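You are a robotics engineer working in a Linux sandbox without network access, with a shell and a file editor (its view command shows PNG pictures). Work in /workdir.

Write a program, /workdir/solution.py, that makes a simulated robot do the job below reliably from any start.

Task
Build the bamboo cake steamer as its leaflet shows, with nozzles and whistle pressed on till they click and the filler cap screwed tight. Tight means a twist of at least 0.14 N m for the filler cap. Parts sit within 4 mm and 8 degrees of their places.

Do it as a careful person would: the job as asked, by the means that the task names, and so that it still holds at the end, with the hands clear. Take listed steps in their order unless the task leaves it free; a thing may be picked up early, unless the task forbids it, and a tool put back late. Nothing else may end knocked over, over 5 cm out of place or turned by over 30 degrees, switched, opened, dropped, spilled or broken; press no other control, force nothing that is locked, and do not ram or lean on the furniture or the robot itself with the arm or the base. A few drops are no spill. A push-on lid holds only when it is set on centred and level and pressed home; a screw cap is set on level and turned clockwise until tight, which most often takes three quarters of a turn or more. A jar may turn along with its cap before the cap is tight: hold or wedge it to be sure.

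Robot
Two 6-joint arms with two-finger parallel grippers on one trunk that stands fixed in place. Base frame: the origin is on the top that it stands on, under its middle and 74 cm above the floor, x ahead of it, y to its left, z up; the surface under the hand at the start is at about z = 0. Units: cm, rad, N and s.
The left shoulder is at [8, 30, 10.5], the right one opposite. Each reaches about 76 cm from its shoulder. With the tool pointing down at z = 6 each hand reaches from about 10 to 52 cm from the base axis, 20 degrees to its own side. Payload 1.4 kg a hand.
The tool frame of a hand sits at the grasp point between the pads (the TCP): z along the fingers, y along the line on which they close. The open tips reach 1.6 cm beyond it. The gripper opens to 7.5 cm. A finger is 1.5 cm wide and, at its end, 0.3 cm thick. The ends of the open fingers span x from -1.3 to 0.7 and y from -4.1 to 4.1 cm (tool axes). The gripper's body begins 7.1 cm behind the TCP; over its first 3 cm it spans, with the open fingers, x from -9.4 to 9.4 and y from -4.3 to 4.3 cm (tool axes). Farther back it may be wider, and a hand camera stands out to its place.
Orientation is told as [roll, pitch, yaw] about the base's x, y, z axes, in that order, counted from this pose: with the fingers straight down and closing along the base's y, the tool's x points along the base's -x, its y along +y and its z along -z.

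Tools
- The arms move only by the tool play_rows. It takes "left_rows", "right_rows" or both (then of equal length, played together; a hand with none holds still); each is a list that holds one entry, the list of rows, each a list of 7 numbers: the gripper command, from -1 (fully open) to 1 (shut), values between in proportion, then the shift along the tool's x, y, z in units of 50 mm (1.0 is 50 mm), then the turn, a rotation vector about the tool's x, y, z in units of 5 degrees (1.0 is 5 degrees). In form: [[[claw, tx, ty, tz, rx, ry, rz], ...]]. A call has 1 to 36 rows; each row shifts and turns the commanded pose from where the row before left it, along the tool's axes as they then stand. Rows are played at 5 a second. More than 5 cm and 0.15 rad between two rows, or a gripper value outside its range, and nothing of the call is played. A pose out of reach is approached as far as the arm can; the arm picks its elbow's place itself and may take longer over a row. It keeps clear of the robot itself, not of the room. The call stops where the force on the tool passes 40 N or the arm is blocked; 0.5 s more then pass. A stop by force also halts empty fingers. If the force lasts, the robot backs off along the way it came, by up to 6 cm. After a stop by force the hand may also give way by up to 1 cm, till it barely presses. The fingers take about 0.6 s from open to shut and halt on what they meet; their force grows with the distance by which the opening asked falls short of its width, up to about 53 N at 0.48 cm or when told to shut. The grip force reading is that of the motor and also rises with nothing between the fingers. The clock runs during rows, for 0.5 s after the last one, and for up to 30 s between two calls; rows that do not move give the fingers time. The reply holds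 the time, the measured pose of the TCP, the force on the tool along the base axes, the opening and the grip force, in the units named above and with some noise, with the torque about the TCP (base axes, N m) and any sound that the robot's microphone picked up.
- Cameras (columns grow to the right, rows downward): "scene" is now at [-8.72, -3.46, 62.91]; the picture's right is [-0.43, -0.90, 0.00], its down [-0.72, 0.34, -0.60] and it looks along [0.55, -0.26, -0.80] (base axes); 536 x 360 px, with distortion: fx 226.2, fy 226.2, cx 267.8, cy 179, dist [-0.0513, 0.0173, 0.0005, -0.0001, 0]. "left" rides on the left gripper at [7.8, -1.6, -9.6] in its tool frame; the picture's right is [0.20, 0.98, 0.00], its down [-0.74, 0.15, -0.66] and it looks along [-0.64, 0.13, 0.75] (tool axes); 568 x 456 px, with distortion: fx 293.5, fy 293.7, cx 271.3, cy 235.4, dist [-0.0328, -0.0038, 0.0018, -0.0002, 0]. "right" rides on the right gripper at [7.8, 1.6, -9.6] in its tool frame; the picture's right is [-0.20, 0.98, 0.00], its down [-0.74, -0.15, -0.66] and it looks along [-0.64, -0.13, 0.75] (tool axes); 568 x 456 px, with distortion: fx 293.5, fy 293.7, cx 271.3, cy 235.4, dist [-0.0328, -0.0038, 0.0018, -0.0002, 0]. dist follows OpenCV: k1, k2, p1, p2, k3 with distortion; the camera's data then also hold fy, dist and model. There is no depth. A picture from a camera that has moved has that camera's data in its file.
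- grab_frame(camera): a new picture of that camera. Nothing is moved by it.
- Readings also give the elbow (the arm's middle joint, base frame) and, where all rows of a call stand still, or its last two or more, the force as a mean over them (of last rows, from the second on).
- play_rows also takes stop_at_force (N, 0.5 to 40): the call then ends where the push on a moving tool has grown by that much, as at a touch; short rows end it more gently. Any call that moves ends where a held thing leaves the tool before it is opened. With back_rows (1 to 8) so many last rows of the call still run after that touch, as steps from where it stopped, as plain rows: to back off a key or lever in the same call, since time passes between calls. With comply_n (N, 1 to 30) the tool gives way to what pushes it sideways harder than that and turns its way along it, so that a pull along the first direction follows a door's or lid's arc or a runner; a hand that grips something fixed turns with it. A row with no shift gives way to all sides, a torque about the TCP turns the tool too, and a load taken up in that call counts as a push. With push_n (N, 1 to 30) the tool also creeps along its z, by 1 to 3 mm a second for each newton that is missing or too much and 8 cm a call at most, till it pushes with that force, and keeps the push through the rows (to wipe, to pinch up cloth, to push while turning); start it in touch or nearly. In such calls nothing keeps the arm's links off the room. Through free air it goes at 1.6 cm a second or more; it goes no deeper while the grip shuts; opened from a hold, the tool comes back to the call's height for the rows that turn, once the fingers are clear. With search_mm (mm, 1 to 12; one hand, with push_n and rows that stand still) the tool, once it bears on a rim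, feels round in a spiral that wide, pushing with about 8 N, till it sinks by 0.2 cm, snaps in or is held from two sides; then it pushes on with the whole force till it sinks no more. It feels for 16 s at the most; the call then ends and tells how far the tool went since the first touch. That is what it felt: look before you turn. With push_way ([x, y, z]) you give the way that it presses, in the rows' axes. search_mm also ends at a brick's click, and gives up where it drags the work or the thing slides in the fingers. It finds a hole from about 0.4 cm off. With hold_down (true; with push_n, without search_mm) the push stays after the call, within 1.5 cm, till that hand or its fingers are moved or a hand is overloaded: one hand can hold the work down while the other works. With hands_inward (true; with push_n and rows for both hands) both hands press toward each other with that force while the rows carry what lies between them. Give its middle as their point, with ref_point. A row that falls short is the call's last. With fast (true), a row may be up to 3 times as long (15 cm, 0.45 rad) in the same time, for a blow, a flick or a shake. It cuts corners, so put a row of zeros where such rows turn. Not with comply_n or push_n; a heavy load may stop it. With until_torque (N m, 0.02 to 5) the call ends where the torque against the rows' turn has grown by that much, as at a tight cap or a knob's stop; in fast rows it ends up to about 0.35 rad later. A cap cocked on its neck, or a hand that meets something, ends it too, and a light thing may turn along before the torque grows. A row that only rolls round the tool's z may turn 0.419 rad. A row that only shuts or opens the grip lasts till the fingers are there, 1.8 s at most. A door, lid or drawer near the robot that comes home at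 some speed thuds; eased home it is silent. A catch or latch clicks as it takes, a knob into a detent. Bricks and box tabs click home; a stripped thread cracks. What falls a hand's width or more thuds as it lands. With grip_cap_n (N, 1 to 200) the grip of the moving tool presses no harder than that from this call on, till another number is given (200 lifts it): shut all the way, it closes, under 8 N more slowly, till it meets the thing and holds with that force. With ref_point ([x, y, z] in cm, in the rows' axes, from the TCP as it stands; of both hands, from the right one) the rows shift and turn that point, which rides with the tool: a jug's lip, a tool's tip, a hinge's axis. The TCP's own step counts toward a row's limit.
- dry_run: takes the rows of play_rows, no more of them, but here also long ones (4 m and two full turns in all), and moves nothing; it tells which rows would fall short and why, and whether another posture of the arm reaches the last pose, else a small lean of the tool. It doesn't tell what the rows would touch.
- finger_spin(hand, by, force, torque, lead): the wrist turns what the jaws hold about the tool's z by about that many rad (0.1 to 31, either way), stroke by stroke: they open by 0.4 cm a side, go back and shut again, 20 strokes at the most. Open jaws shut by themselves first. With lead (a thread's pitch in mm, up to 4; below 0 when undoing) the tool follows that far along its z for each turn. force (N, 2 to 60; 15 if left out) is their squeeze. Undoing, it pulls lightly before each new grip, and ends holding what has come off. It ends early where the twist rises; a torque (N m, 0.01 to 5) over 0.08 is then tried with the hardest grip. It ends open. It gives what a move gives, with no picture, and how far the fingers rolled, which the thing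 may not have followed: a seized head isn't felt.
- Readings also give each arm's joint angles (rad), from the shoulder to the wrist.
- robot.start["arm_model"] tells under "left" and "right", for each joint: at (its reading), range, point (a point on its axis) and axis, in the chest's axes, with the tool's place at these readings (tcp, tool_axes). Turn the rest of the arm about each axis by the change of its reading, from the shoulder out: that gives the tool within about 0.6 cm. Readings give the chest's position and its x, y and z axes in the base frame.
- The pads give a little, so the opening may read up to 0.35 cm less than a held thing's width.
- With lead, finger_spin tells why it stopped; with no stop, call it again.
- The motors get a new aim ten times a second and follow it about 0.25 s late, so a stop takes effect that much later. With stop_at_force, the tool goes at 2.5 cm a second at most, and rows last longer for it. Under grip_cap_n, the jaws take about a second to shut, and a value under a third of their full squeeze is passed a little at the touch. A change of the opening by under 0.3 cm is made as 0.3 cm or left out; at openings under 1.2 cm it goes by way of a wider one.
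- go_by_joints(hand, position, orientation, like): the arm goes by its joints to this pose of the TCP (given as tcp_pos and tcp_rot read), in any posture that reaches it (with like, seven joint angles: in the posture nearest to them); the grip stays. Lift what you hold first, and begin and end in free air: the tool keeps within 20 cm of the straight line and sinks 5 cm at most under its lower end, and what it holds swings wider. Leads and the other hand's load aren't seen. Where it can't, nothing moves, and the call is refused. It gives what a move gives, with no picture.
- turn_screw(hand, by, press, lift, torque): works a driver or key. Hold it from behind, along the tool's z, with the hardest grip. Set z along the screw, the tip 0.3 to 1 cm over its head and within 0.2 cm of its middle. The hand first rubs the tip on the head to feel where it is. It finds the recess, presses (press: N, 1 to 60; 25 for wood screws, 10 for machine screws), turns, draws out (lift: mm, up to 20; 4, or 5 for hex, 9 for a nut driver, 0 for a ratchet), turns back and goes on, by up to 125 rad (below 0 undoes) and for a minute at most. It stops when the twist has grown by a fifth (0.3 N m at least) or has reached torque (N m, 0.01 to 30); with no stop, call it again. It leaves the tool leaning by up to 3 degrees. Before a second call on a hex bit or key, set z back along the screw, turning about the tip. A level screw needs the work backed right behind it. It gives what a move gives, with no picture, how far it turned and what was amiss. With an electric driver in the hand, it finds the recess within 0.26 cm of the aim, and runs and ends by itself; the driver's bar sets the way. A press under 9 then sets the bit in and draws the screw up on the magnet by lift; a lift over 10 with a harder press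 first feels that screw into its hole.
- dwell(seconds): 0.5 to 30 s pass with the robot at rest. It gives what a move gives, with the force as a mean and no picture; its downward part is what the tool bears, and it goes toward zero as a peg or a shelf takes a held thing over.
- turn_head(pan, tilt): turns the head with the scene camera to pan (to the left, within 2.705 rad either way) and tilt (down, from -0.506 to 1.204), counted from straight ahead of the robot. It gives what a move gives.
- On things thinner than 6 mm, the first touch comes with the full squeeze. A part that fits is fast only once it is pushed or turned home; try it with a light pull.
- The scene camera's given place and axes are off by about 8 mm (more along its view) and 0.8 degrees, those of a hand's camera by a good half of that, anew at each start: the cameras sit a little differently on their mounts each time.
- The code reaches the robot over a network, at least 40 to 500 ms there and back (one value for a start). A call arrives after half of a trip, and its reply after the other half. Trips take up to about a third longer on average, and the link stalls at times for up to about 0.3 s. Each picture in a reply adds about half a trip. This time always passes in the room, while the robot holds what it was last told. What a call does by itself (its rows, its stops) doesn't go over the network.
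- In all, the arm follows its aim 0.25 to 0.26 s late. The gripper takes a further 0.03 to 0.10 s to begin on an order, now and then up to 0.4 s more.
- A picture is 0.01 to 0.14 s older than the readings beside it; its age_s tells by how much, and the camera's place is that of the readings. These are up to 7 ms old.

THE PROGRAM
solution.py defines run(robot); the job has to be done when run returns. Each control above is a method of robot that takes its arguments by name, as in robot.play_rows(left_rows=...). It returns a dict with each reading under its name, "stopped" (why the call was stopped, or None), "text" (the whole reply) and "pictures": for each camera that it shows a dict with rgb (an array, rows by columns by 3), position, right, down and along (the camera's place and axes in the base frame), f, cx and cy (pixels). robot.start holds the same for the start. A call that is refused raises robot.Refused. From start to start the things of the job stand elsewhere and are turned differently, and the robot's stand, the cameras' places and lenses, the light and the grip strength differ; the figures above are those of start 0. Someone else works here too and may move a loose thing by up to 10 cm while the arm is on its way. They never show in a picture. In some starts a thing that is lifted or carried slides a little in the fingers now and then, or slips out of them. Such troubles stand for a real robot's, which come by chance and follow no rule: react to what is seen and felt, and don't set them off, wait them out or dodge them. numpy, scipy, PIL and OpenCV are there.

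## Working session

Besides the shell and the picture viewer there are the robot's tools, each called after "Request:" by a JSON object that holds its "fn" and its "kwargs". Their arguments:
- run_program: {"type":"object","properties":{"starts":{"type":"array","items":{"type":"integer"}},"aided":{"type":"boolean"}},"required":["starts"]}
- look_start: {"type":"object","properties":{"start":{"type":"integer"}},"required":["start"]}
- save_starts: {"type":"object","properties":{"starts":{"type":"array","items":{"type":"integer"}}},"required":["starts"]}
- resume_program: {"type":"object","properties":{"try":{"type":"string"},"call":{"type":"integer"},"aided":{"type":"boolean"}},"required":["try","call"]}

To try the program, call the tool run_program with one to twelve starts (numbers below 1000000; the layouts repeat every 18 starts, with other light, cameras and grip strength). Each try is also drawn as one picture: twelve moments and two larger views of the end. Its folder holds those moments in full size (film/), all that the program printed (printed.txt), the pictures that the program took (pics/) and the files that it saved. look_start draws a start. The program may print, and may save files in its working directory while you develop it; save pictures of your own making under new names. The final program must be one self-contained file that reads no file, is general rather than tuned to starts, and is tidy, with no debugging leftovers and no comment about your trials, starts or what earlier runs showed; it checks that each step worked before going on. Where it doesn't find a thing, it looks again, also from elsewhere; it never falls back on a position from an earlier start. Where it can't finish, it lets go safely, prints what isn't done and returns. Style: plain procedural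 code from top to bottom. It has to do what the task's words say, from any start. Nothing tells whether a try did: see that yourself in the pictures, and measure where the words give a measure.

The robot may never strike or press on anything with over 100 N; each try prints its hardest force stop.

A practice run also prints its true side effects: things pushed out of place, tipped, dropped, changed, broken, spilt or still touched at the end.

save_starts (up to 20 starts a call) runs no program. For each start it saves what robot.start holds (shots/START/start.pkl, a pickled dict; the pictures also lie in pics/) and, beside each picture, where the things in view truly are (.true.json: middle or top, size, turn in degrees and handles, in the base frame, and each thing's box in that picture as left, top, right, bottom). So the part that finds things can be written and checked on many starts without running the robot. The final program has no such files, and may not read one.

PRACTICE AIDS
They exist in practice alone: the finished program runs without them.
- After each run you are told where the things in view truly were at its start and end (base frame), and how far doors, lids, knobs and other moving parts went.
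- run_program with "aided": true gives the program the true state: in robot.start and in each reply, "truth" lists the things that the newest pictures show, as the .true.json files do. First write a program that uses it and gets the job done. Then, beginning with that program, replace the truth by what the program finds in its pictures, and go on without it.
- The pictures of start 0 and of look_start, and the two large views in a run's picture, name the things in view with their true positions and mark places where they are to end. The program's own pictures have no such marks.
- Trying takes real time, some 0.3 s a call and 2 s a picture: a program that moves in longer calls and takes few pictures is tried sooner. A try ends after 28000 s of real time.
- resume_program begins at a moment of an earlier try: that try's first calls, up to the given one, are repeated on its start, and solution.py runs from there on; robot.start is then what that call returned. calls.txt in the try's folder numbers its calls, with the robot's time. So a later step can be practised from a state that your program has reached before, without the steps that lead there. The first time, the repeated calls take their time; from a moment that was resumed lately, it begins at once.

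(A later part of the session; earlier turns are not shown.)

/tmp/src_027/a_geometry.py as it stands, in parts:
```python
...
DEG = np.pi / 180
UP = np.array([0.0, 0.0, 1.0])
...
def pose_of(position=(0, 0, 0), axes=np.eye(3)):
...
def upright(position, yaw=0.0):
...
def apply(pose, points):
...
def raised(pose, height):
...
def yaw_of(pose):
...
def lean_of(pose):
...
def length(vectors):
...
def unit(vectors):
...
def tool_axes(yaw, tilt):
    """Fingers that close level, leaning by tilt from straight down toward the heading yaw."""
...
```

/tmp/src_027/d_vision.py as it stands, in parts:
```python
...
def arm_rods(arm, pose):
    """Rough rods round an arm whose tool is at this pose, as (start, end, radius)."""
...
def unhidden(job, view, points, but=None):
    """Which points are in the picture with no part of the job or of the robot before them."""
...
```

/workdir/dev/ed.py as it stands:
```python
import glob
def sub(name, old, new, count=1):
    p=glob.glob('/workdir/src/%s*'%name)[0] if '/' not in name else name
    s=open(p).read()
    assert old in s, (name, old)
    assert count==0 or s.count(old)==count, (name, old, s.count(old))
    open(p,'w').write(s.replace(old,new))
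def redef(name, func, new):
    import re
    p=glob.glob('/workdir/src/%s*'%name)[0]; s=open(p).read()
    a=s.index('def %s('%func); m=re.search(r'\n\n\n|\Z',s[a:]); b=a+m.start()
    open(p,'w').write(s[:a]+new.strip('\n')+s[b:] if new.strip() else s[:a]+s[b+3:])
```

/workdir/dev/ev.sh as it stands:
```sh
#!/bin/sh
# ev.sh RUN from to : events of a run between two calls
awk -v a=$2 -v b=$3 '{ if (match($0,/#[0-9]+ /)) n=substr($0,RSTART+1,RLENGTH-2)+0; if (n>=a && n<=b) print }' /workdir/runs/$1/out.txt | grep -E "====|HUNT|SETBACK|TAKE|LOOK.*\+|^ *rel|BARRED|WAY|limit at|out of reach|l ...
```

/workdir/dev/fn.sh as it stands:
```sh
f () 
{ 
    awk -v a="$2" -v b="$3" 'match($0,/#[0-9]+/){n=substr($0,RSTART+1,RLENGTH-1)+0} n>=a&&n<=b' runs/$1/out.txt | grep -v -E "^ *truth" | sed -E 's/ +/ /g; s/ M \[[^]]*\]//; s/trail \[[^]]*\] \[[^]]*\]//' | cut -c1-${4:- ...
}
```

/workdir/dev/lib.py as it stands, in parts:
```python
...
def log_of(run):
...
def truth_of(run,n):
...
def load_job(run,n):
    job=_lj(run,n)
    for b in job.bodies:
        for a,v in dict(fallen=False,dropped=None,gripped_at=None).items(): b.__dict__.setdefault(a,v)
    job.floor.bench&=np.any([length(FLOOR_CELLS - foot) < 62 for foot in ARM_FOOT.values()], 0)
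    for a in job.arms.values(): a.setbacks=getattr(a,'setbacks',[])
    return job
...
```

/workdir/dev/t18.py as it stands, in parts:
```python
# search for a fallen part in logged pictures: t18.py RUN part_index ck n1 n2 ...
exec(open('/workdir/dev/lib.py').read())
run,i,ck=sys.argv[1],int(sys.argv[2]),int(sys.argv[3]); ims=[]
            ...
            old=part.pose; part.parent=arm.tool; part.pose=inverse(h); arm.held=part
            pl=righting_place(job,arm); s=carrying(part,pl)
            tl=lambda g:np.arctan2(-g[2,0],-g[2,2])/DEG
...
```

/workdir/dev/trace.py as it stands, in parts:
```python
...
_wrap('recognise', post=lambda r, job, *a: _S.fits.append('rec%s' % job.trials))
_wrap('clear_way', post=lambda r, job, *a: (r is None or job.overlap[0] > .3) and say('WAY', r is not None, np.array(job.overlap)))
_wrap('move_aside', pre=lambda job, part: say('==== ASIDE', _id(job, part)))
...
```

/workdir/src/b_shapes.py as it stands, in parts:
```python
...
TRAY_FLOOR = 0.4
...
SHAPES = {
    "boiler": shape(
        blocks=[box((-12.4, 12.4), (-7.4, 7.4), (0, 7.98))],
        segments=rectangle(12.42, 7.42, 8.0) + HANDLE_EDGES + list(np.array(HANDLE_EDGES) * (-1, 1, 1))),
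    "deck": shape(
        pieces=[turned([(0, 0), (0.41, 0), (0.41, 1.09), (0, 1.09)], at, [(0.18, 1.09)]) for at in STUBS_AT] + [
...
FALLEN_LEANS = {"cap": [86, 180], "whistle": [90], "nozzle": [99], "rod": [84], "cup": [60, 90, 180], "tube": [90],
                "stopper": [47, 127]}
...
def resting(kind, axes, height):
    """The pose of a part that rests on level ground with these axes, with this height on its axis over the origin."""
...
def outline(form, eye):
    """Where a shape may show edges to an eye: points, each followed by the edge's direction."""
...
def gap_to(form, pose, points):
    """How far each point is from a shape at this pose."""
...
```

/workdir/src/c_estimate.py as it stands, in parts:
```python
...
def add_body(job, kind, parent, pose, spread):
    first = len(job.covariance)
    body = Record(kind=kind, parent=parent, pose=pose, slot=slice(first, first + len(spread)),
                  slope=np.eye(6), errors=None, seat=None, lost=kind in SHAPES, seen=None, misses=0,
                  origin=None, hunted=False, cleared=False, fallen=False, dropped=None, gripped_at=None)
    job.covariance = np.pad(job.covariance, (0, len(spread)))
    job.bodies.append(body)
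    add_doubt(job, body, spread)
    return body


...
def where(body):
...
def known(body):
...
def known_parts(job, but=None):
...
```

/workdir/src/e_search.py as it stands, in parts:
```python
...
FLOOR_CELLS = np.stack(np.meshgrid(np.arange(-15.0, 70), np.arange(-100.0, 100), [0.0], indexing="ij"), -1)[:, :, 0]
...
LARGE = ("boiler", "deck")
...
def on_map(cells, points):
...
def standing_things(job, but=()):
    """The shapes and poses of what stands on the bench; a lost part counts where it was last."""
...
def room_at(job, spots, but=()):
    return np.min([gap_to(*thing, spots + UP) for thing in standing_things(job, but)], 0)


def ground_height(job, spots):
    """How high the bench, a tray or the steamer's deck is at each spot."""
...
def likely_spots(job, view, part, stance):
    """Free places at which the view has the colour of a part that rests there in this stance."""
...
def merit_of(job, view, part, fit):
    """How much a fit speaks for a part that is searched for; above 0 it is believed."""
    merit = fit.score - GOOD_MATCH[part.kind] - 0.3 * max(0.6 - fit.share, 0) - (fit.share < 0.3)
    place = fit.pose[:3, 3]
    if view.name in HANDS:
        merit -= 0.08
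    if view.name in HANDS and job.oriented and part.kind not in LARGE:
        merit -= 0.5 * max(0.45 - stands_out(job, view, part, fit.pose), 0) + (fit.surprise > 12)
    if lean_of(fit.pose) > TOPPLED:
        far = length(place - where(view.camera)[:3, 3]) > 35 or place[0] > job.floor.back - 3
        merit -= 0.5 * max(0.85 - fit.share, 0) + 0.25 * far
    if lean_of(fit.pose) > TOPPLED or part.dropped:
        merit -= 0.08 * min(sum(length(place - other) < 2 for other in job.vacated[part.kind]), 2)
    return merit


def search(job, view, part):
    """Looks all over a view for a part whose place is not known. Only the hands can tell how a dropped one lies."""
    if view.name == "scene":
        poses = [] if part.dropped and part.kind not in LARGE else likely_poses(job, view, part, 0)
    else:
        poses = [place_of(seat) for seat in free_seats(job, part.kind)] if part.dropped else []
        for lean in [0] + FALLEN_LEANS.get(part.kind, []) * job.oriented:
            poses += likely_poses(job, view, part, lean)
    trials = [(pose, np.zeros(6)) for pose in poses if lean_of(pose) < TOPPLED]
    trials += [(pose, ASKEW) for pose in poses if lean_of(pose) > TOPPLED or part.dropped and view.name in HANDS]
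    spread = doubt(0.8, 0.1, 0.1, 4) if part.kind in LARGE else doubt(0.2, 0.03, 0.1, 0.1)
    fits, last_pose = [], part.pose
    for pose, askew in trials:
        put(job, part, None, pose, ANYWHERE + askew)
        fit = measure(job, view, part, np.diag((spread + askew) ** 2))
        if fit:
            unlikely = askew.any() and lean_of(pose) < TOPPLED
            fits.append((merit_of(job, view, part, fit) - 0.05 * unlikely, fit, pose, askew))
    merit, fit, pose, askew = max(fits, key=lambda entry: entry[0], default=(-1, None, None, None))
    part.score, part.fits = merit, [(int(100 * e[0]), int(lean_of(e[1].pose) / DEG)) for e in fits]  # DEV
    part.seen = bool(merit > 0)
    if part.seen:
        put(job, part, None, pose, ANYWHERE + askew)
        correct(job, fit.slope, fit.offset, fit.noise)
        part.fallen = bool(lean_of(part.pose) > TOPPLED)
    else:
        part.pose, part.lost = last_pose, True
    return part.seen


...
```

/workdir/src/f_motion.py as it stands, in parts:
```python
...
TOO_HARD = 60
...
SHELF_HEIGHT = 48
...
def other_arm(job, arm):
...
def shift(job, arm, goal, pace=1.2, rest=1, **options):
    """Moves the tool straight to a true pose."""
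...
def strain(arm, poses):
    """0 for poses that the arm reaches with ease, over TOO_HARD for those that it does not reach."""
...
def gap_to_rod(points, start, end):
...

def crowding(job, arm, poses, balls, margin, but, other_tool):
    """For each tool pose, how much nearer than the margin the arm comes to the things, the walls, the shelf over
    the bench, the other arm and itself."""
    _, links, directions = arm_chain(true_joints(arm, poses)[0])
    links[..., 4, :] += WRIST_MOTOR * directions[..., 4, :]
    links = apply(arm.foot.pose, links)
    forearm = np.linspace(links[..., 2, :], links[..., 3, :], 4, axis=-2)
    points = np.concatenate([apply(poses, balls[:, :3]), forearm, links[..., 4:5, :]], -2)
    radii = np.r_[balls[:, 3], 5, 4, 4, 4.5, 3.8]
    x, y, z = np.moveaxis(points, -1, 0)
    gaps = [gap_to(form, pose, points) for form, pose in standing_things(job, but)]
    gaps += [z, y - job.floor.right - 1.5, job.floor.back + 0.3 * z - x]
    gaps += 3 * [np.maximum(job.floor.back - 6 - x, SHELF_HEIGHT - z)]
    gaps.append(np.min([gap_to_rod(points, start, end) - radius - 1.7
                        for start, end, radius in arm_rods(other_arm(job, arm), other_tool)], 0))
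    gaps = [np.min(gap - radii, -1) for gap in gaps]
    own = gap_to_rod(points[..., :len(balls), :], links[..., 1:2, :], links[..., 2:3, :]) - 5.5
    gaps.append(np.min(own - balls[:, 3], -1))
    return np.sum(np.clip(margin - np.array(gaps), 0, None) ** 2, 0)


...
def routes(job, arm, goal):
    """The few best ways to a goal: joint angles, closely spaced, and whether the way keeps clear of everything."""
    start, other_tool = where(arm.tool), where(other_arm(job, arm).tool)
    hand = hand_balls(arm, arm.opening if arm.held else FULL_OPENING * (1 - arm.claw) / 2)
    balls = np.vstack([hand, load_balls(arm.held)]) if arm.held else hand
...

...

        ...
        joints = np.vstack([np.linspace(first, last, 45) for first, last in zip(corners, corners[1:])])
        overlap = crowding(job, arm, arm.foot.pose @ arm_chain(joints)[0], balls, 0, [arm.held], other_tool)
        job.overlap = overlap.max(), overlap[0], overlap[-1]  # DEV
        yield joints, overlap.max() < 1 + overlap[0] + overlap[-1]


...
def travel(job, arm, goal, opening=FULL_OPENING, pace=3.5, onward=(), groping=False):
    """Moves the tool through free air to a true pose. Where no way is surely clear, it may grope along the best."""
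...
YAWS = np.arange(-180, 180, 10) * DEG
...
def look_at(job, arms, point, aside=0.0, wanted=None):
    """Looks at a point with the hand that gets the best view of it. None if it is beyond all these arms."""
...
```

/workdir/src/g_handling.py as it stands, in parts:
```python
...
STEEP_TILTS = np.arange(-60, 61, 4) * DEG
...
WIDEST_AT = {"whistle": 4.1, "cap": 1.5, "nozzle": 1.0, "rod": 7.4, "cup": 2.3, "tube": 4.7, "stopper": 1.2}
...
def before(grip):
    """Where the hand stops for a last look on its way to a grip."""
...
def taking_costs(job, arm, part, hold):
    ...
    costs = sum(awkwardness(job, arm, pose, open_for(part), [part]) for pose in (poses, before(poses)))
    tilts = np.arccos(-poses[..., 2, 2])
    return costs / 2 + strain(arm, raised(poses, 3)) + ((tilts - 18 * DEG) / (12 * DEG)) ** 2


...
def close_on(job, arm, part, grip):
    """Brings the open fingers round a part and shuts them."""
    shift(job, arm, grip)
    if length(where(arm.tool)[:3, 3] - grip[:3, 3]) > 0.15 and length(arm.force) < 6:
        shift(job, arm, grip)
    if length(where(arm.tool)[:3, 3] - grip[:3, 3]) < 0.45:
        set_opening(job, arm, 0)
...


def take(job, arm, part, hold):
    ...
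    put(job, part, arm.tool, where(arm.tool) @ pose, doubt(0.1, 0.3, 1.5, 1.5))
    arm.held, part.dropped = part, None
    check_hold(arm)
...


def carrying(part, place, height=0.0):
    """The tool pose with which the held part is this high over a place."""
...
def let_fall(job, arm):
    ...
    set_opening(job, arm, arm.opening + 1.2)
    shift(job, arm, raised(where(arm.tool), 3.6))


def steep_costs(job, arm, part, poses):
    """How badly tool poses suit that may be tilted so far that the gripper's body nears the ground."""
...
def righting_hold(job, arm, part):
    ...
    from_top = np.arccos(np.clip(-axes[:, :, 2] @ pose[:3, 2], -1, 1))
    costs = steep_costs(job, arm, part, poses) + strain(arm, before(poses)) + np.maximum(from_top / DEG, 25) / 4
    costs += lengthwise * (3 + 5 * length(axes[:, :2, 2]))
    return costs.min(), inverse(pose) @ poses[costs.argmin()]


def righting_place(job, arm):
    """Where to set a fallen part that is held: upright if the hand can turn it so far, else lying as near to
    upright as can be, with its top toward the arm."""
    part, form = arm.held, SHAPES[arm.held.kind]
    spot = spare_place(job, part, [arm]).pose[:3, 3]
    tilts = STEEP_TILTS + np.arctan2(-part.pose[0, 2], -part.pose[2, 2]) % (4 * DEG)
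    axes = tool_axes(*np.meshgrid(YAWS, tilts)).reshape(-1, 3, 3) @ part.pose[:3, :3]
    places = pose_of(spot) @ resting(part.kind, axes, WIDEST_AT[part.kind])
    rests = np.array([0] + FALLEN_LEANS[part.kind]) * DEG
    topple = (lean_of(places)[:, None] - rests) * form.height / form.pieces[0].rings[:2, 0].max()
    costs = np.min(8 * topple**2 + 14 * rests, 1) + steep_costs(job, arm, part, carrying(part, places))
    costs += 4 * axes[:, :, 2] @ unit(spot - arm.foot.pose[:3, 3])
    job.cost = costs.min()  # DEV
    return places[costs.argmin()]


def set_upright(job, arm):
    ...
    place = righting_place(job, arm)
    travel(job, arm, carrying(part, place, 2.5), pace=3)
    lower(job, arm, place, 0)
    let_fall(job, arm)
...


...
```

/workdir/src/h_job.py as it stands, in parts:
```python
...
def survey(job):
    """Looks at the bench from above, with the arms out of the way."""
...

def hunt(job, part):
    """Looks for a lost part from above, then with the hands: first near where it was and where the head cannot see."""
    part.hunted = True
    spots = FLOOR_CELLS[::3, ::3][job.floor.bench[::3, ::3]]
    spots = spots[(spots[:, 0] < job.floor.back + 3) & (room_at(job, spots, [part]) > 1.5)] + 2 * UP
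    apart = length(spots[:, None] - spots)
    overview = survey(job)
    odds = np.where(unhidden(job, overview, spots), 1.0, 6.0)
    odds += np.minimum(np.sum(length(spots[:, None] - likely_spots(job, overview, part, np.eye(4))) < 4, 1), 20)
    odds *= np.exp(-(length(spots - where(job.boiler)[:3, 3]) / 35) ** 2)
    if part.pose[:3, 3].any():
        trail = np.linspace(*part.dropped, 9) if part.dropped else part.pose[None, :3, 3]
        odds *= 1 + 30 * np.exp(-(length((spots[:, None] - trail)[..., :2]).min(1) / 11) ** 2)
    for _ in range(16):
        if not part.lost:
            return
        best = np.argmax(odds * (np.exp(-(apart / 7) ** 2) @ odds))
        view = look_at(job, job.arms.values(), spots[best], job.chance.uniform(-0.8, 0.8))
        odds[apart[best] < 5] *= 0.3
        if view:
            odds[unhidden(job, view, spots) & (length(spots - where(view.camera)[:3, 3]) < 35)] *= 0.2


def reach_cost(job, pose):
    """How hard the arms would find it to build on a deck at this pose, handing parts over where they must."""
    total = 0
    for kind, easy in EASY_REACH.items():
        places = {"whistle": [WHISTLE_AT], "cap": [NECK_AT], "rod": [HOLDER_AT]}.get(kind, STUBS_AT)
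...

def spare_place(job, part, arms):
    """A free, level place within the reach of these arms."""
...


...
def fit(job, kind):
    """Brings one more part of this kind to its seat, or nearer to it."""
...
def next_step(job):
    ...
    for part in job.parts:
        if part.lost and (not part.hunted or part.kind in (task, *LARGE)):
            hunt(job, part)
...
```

View /workdir/v/a.png

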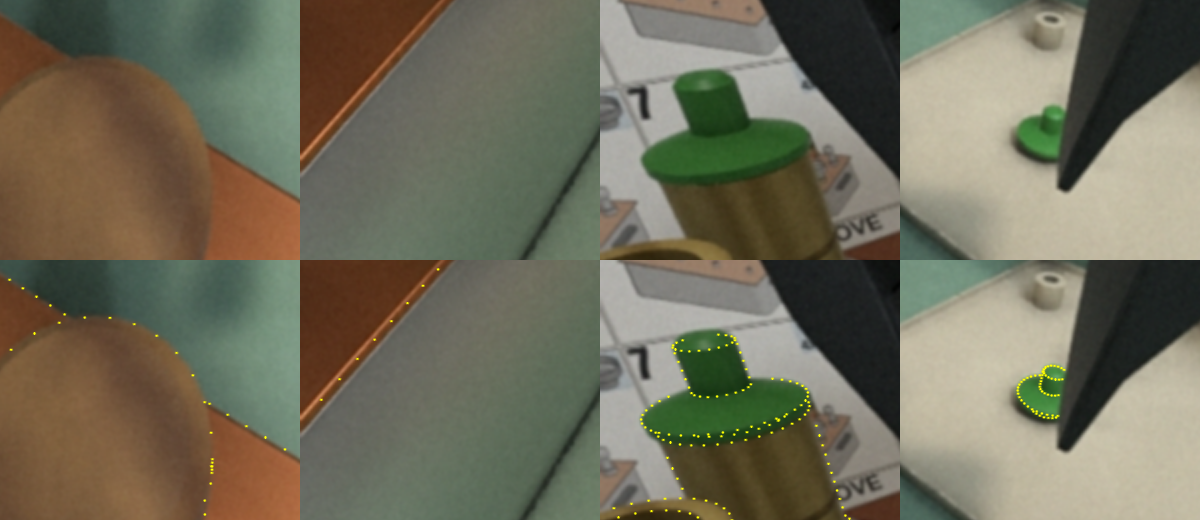

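```bash
cd /workdir/dev && cat > /tmp/e6.py <<'E'
exec(open('ed.py').read())
sub('c_','hunted=False','hunts=0')
sub('e_','gap_to(*thing, spots + UP) for','gap_to(*thing, spots + 1.6 * UP) for')
sub('e_','FALLEN_LEANS.get(part.kind, []) * job.oriented','FALLEN_LEANS.get(part.kind, []) * bool(part.dropped or part.hunts > 1)')
sub('e_','''        merit -= 0.5 * max(0.85 - fit.share, 0) + 0.25 * far
''','''        points = apply(fit.pose, outline(SHAPES[part.kind], UP)[:, :3])
        sunk = np.any([gap_to(SHAPES[other.kind], where(other), points) < -0.2 for other in known_parts(job, part)], 0)
        merit -= 0.5 * max(0.85 - fit.share, 0) + 0.25 * far + 2 * np.mean(sunk)
''')
sub('f_','''def crowding(job, arm, poses, balls, margin, but, other_tool):
    """For each tool pose, how much nearer than the margin the arm comes to the things, the walls, the shelf over
    the bench, the other arm and itself."""''','''def crowding(job, arm, poses, balls, margin, but, other_tool, leeway=0.0):
    """For each tool pose, how much nearer than the margin the arm comes to the things, the walls, the shelf over
    the bench, the other arm and itself. The leeway is granted toward what is only roughly known."""''')
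sub('f_','''    gaps = [gap_to(form, pose, points) for form, pose in standing_things(job, but)]
    gaps += [z, y - job.floor.right - 1.5, job.floor.back + 0.3 * z - x]
    gaps += 3 * [np.maximum(job.floor.back - 6 - x, SHELF_HEIGHT - z)]
    gaps.append(np.min([gap_to_rod(points, start, end) - radius - 1.7
                        for start, end, radius in arm_rods(other_arm(job, arm), other_tool)], 0))
    gaps = [np.min(gap - radii, -1) for gap in gaps]
    own = gap_to_rod(points[..., :len(balls), :], links[..., 1:2, :], links[..., 2:3, :]) - 5.5
    gaps.append(np.min(own - balls[:, 3], -1))
''','''    exact = [z] + [gap_to(form, pose, points) for form, pose in standing_things(job, but)]
    rough = [y - job.floor.right - 1.5, job.floor.back + 0.3 * z - x]
    rough += 3 * [np.maximum(job.floor.back - 6 - x, SHELF_HEIGHT - z)]
    rough.append(np.min([gap_to_rod(points, start, end) - radius - 1.7
                         for start, end, radius in arm_rods(other_arm(job, arm), other_tool)], 0))
    gaps = [np.min(gap - radii, -1) for gap in exact] + [np.min(gap - radii, -1) + leeway for gap in rough]
    own = gap_to_rod(points[..., :len(balls), :], links[..., 1:2, :], links[..., 2:3, :]) - 5.5
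    gaps.append(np.min(own - balls[:, 3], -1) + leeway)
''')
sub('f_','balls, 0, [arm.held], other_tool)','balls, 0, [arm.held], other_tool, 1.2)')
sub('f_','overlap.max() < 1 + overlap[0] + overlap[-1]','np.sqrt(overlap.max()) < 0.1 + np.sqrt(overlap[0])')
sub('g_','''    shift(job, arm, grip)
    if length(where(arm.tool)[:3, 3] - grip[:3, 3]) > 0.15 and length(arm.force) < 6:
        shift(job, arm, grip)
''','''    shift(job, arm, grip, stop_at_force=8)
    if length(where(arm.tool)[:3, 3] - grip[:3, 3]) > 0.15 and length(arm.force) < 6:
        shift(job, arm, grip, stop_at_force=8)
''')
sub('g_','tilts = np.arccos(-poses[..., 2, 2])','tilts = np.pi - lean_of(poses)')
sub('g_','''    shift(job, arm, raised(where(arm.tool), 3.6))
''','''    if strain(arm, raised(where(arm.tool), 3.6)) < TOO_HARD:
        shift(job, arm, raised(where(arm.tool), 3.6))
''')
sub('g_','''    costs = steep_costs(job, arm, part, poses) + strain(arm, before(poses)) + np.maximum(from_top / DEG, 25) / 4
    costs += lengthwise * (3 + 5 * length(axes[:, :2, 2]))
''','''    costs = np.maximum(steep_costs(job, arm, part, poses), steep_costs(job, arm, part, before(poses)))
    costs += 2 * TOO_HARD * (costs > 45) + np.maximum(from_top / DEG, 25) / 4
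    costs += lengthwise * (3 + 5 * length(axes[:, :2, 2]))
''')
redef('g_','righting_place','''
def righting_place(job, arm):
    """Where to set a fallen part that is held: upright if the hand can turn it so far, else lying as near to
    upright as can be, with its top toward the arm."""
    part, form = arm.held, SHAPES[arm.held.kind]
    tilts = STEEP_TILTS + np.arctan2(-part.pose[0, 2], -part.pose[2, 2]) % (4 * DEG)
    axes = tool_axes(*np.meshgrid(YAWS, tilts)).reshape(-1, 3, 3) @ part.pose[:3, :3]
    spots = spare_spots(job, part, [arm])[:, None]
    places = pose_of(spots) @ resting(part.kind, axes, WIDEST_AT[part.kind])
    rests = np.array([0] + FALLEN_LEANS[part.kind]) * DEG
    topple = (lean_of(places)[..., None] - rests) * form.height / form.pieces[0].rings[:2, 0].max()
    costs = np.min(8 * topple**2 + 14 * rests, -1) + steep_costs(job, arm, part, carrying(part, places))
    costs += 4 * np.sum(axes[:, :, 2] * unit(spots - arm.foot.pose[:3, 3]), -1) + 2 * np.arange(len(spots))[:, None]
    job.cost = costs.min()  # DEV
    return places[np.unravel_index(costs.argmin(), costs.shape)]
''')
sub('g_','''    travel(job, arm, carrying(part, place, 2.5), pace=3)
''','''    travel(job, arm, carrying(part, place, 2.5), pace=3, onward=[carrying(part, place)])
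''')
redef('h_','spare_place','''
def spare_spots(job, part, arms):
    """A few free, level spots within the reach of these arms, the best first."""
    radius = SHAPES[part.kind].radius
    level = [cv2.distanceTransform(cells.astype(np.uint8), cv2.DIST_L2, 5) for cells in (job.floor.bare, job.floor.trays)]
    spots = FLOOR_CELLS[np.maximum(*level) > min(radius + 2.5, np.max(level) - 1)]
    spots[:, 2] = TRAY_FLOOR * on_map(job.floor.trays, spots)
    spans = np.array([length(spots - arm.foot.pose[:3, 3]) for arm in arms])
    room = np.min([room_at(job, spots, [part]), spots[:, 1] - job.floor.right - 6, job.floor.back - spots[:, 0]], 0)
    costs = np.sum((spans - np.clip(spans, 24, 38)) ** 2, 0) / 30 + 9 * (spots[:, 0] < 9)
    costs += np.clip(radius + 6 - room, 0, None) ** 2 + 0.1 * part.fallen * np.clip(13 - room, 0, None) ** 2
    costs += length(spots - where(part)[:3, 3]) / 30
    best = []
    for _ in range(4):
        best.append(spots[costs.argmin()])
        costs += 20 * (length(spots - best[-1]) < 8)
    return np.array(best)


def spare_place(job, part, arms):
    return Record(base=None, pose=upright(spare_spots(job, part, arms)[0], yaw_of(where(part))))
''')
redef('h_','hunt','''
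def hunt(job, part):
    """Looks for a lost part from above, then with the hands: first near where it was and where the head cannot see."""
    part.hunts += 1
    overview = survey(job)
    spots = FLOOR_CELLS[::3, ::3][job.floor.bench[::3, ::3]]
    spots[:, 2] = ground_height(job, spots) * bool(part.dropped)
    spots = spots[(spots[:, 0] < job.floor.back) & (room_at(job, spots, [part]) > 1.5)] + 2 * UP
    apart = length(spots[:, None] - spots)
    hints = likely_spots(job, overview, part, np.eye(4))
    hints = hints[hints[:, 0] < job.floor.back - 4]
    home = where(job.boiler)[:3, 3] if part.kind in ("tube", *LARGE) else FLOOR_CELLS[job.floor.tray_of["stopper"]].mean(0)
    odds = np.where(unhidden(job, overview, spots), 1.0, 6.0) + np.minimum(np.sum(length(spots[:, None] - hints) < 4, 1), 20)
    odds *= 0.05 + np.exp(-(length(spots - home) / 35) ** 2)
    if part.pose[:3, 3].any():
        trail = np.linspace(*part.dropped, 9) if part.dropped else part.pose[None, :3, 3]
        near = np.exp(-(length((spots[:, None] - trail)[..., :2]).min(1) / 11) ** 2)
        odds += near * (20 * odds + 10) / part.hunts
    for _ in range(16):
        if not part.lost:
            return
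        best = np.argmax(odds * (np.exp(-(apart / 7) ** 2) @ odds))
        view = look_at(job, job.arms.values(), spots[best], job.chance.uniform(-0.8, 0.8))
        odds[apart[best] < 5] *= 0.3
        if view:
            odds[unhidden(job, view, spots) & (length(spots - where(view.camera)[:3, 3]) < 35)] *= 0.2
''')
sub('h_','not part.hunted','not part.hunts')
sub('g_','arm.held, part.dropped = part, None','arm.held, part.dropped, part.hunts = part, None, 0')
sub('/workdir/dev/lib.py','gripped_at=None)','gripped_at=None,hunts=0)')
sub('/workdir/dev/trace.py','job.overlap[0] > .3','job.overlap[0] > .003')
E
python3 /tmp/e6.py && python3 t18.py 028_start94 14 900 789 781 712 701 641; cd ..; W=130 dev/ev.sh 028_start93 270 420;  W=130 dev/ev.sh 028_start96 370 520
```

```text
789 left True 4.7s (33.37 0.35 8.23 head149 l0.0) [(33, 0), (28, 0), (-11, 127), (-12, 44), (-14, 124), (-15, 42), (-20, 49)]
781 right True 5.2s (33.49 0.58 8.23 head-155 l0.0) [(30, 0), (17, 0), (-2, 41), (-11, 128), (-12, 128), (-13, 128), (-29, 45)]
712 left True 5.0s (33.38 0.36 8.22 head155 l0.0) [(33, 0), (28, 0), (-7, 127), (-8, 127), (-11, 127), (-14, 42), (-19, 44)]
701 right True 5.1s (33.32 0.54 8.31 head-154 l0.4) [(19, 0), (17, 0), (-5, 40), (-21, 125), (-22, 124), (-24, 125), (-28, 2)]
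641 right True 3.2s (33.21 0.54 8.22 head-27 l0.0) [(27, 0), (16, 1), (-1, 127), (-2, 128), (-3, 127), (-6, 52), (-18, 126)]
 lowered 0.1 [-0.1 0.0]| rel (0.0 0.0 1.6 y110 l0.4)|==== FIT cup call 287| TAKE right cup12 (32.7 -23.0 0.4 y-3 l0.0) grip (32.5 -23.2 3.5 y47 l160.0)| ==== DROP cup12 294 row 7 of 16| SETBACK the cup has slipped out of the fingers|HUNT cup12| #304 LOOK right +cup12:19(34.4 -9.1 0.4 y0 l0.0)|==== FIT cup call 304| TAKE left cup16 (32.7 -15.7 0.4 y1 l0.0) grip (32.6 -15.4 3.5 y-69 l155.0)| lowered -0.0 [-0.0 -0.0]| rel (0.0 0.0 1.6 y110 l0.1)|==== FIT cup call 324| TAKE left cup12 (34.3 -9.1 0.4 y6 l0.0) grip (34.1 -9.0 3.5 y-24 l160.0)| lowered -0.0 [-0.0 -0.0]| rel (0.0 0.0 1.6 y50 l0.3)|==== FIT cup call 341| TAKE right cup20 (32.8 -30.1 0.3 y5 l0.0) grip (32.4 -30.4 3.4 y35 l145.0)| SETBACK things have changed round the cup|#349 LOOK scene +cup20:19(32.7 -28.6 0.4 y-0 l0.0)|==== FIT cup call 349| TAKE right cup20 (32.7 -28.6 0.4 y-0 l0.0) grip (32.4 -28.1 3.4 y-60 l145.0)| #352 LOOK right +cup20:14(33.4 -30.9 2.4 y107 l85.4)| SETBACK things have changed round the cup|==== STANDUP call 355| #358 LOOK right +cup20:2(34.5 -27.9 1.3 y-153 l57.6)| SETBACK the cup does not lie as it seemed to|==== STANDUP call 361| #364 LOOK right +cup20:9(32.7 -28.5 0.4 y0 l0.0)| SETBACK the cup does not lie as it seemed to|==== FIT cup call 367| TAKE right cup20 (32.7 -28.5 0.4 y0 l0.0) grip (32.2 -28.4 3.4 y-10 l145.0)| #370 LOOK right +cup20:7(33.5 -30.4 1.5 y113 l57.9)| SETBACK things have changed round the cup|==== STANDUP call 373| TAKE left cup20 (33.4 -30.4 1.5 y-13 l57.8) grip (32.4 -28.0 3.3 y-67 l132.0)| rel (24.0 46.2 0.5 y110 l5.1) aim cost 0.1 tool (23.6 45.7 3.5 y40 l176.9)| lowered 0.1 [-0.0 0. ]| #395 LOOK left +cup20:19(24.1 46.0 0.4 y1 l0.0)|rel (24.1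 46.0 0.4 y1 l0.0) |==== FIT cup call 395| TAKE left cup20 (24.1 46.0 0.4 y1 l0.0) grip (23.9 45.9 3.5 y41 l165.0)| lowered -0.0 [-0.0 -0.0]| rel (0.0 0.0 1.6 y-10 l0.7)|==== FIT tube call 414| TAKE left tub13 (40.1 54.8 0.3 y0 l0.0) grip (39.9 54.6 6.1 y40 l160.0)
 rel (24.2 55.6 1.3 y38 l28.0) aim cost 21.4 tool (25.6 56.6 5.8 y40 l122.8)| lowered -0.1 [0.3 0.5]| #384 LOOK left +tub17:10(24.0 55.7 0.5 y1 l1.5)|rel (24.0 55.7 0.5 y1 l1.5) |==== FIT tube call 384| TAKE left tub13 (48.4 24.1 -0.0 y-5 l0.0) grip (48.1 24.1 5.7 y-5 l160.0)| ==== DROP tub13 392 row 4 of 23| SETBACK the tube has slipped out of the fingers|HUNT tub13| #403 LOOK left +tub13:14(44.1 22.4 1.8 y-9 l89.6)|==== STANDUP call 403| TAKE left tub13 (44.1 22.5 1.7 y-9 l89.4) grip (48.7 21.7 2.7 y-9 l176.0)| rel (43.6 31.4 2.1 y-111 l92.0) aim cost 24.4 tool (41.9 26.9 2.9 y-110 l178.4)| lowered 0.0 [0.0 0.0]| #422 LOOK left +tub13:19(41.4 25.6 1.9 y70 l79.6)|rel (41.4 25.6 1.9 y70 l79.6) |==== STANDUP call 422| TAKE left tub13 (41.5 25.6 1.9 y70 l79.0) grip (43.1 30.2 3.6 y71 l160.0)| SETBACK the fingers did not get round the tube|==== STANDUP call 434| TAKE left tub13 (41.6 25.4 1.9 y70 l78.6) grip (43.2 29.8 3.7 y-109 l172.0)| rel (47.7 26.9 2.1 y180 l92.0) aim cost 20.6 tool (42.7 26.9 2.7 y0 l158.2)| lowered -0.0 [-0.0 0.0]| #452 LOOK left +tub13:12(47.5 26.8 1.9 y180 l90.6)|rel (47.5 26.8 1.9 y180 l90.6) |==== STANDUP call 452| TAKE left tub13 (47.6 26.7 1.8 y180 l90.8) grip (42.3 26.8 2.5 y-0 l140.0)| rel (44.7 27.5 0.2 y-69 l8.0) aim cost 10.3 tool (44.8 27.5 5.5 y110 l137.8)| lowered 0.2 [ 0.0 -0.3]| #471 LOOK left +tub13:9(43.9 26.5 0.1 y0 l10.8)|rel (43.9 26.5 0.1 y0 l10.8) |==== FIT tube call 471| TAKE left tub17 (24.1 55.8 0.5 y1 l1.0) grip (23.9 55.6 6.2 y51 l156.0)| lowered 0.0 [ 0.0 -0.0]|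 rel (-0.0 -0.0 1.9 y-120 l1.0)|==== FIT tube call 488| TAKE left tub5 (39.6 42.5 0.4 y1 l0.0) grip (39.3 42.3 6.1 y31 l155.0)| ==== DROP tub5 495 row 4 of 24| SETBACK the tube has slipped out of the fingers|#498 t890 play l n5 [34.0, 3.2, 23.5] F [-0.1, 1.6, 0.1] o 1.1 g 0.0 {'left hand out of reach, approached as far as the arm can': |HUNT tub5| #505 LOOK left +tub5:15(42.2 38.2 0.4 y-0 l0.0)|==== FIT tube call 505| TAKE left tub5 (42.2 38.2 0.4 y-0 l0.0) grip (41.9 38.2 6.1 y10 l160.0)| lowered 1.0 [0.0 0.2]
```

```bash
cd /workdir/dev && cat > t28.py <<'E'
# t28.py RUN name x y from to : truth history of the thing near (x,y)
exec(open('/workdir/dev/lib.py').read())
run,name,x,y,a,b=sys.argv[1],sys.argv[2],*map(float,sys.argv[3:7]); L,F=log_of(run); last=None
for n in range(int(a),int(b)):
    if isinstance(L[n][2],str): continue
    T=[t for t in truth_of(run,n) if name in t['name'] and np.hypot(t['centre'][0]-x,t['centre'][1]-y)<5]
    s=[(t['centre'],t['tilt']) for t in T]
    if s and s!=last: print(n,L[n][0],s); last=s
E
python3 t28.py 028_start93 cup 32.5 -30 10 380; cd ..; . dev/fn.sh; f 028_start93 342 346 | cut -c1-200; python3 dev/ov.py 028_start93 2 0.8 346 352
```

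```text
10 grab_frame [([32.3, -30.8, 2.0], 0)]
233 play_rows [([32.3, -29.8, 2.3], 56)]
234 play_rows [([32.3, -29.9, 2.4], 53)]
235 play_rows [([32.3, -29.8, 2.3], 57)]
 #343 t627 play l n33 [-10.6, 68.73, 28.19] F [0.3, -0.6, 0.0] o 7.5 g 0.0 
  tool (-10.46 68.43 26.71 y114 l144.9) 
 #345 t630 play r n11 [30.18, -31.94, 6.9] F [1.0, 0.7, 0.1] o 7.5 g 0.1 
  tool (30.68 -31.73 7.50 y34 l145.4) 
 #346 LOOK right cup20:-3/3 cup20:21/17 sto6:64/2 sto14:54/0 sto18:53/0 ?cup20:-5 lost: ['cup20']
 SETBACK things have changed round the cup
```

View /workdir/v/a.png

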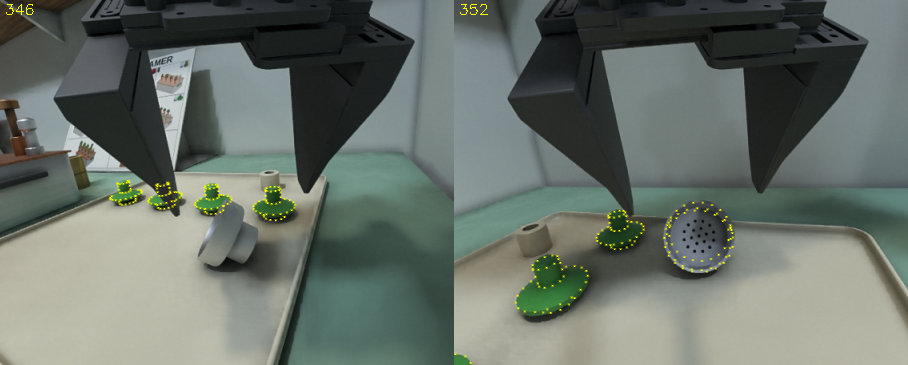

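```bash
cd /workdir; . dev/fn.sh; W=200 dev/ev.sh 028_start93 200 236; f 028_start93 226 234 | cut -c1-200; python3 dev/ov.py 028_start93 2 0.8 $(grep LOOK runs/028_start93/out.txt | sed -E 's/ *#([0-9]+).*/\1/' | awk '$1<=233' | tail -n 2)
```

```text
 rel (3.2 -3.6 1.0 y80 l0.2)|==== FIT nozzle call 204| TAKE left noz19 (19.2 -5.5 0.0 y2 l0.0) grip (19.1 -5.3 3.3 y-68 l165.0)| lowered 0.7 [ 0.0 -0.0]| rel (-9.8 -3.5 1.0 y100 l0.5)|==== FIT nozzle call 227| TAKE right noz11 (29.8 -26.6 0.4 y-0 l0.0) grip (29.6 -27.0 3.6 y70 l150.0)
 #226 t425 play l n4 [27.62, 22.23, 14.66] F [-0.7, 0.1, -0.7] o 2.56 g 0.1 
  tool (27.75 22.93 14.44 y-58 l163.8) 
 #227 LOOK left dec1:77/1 cap2:53/0 noz19:69/0 noz7:48/1 noz15:42/0 lost: []
 rel (-9.86 -3.51 1.04 y100 l0.5)
==== FIT nozzle call 227 cpu 70
 plan 19.0 (28.21 16.14 8.26 y-88 l0.0)
 TAKE right noz11 (29.81 -26.65 0.41 y-0 l0.0) grip (29.65 -27.07 3.69 y70 l150.0)
 #229 t433 play l n32 [-10.79, 68.64, 28.49] F [0.4, -0.3, 0.2] o 7.48 g 0.0 
  tool (-10.58 68.48 27.04 y114 l144.8) 
 #231 t438 play r n16 [28.05, -29.14, 6.82] F [0.1, 0.6, 0.3] o 4.12 g 0.1 
  tool (28.72 -28.74 7.15 y70 l149.9) 
 #232 LOOK right cup20:73/1 cup12:72/2 sto6:71/1 cup16:56/1 sto14:59/0 sto10:40/0 sto10:47/0 noz11:68/0 sto18:53/0 rod3:64/0 lost: []
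 #233 t440 play r n5 [29.17, -27.5, 3.57] F [0.8, -0.2, 1.0] o 4.12 g 0.0 
  tool (29.86 -26.93 3.89 y70 l149.6) 
 #234 t441 play r n2 [29.02, -27.65, 3.33] F [-0.5, 0.4, 0.2] o 4.12 g 0.1 
  tool (29.71 -27.09 3.64 y70 l150.1) 
```

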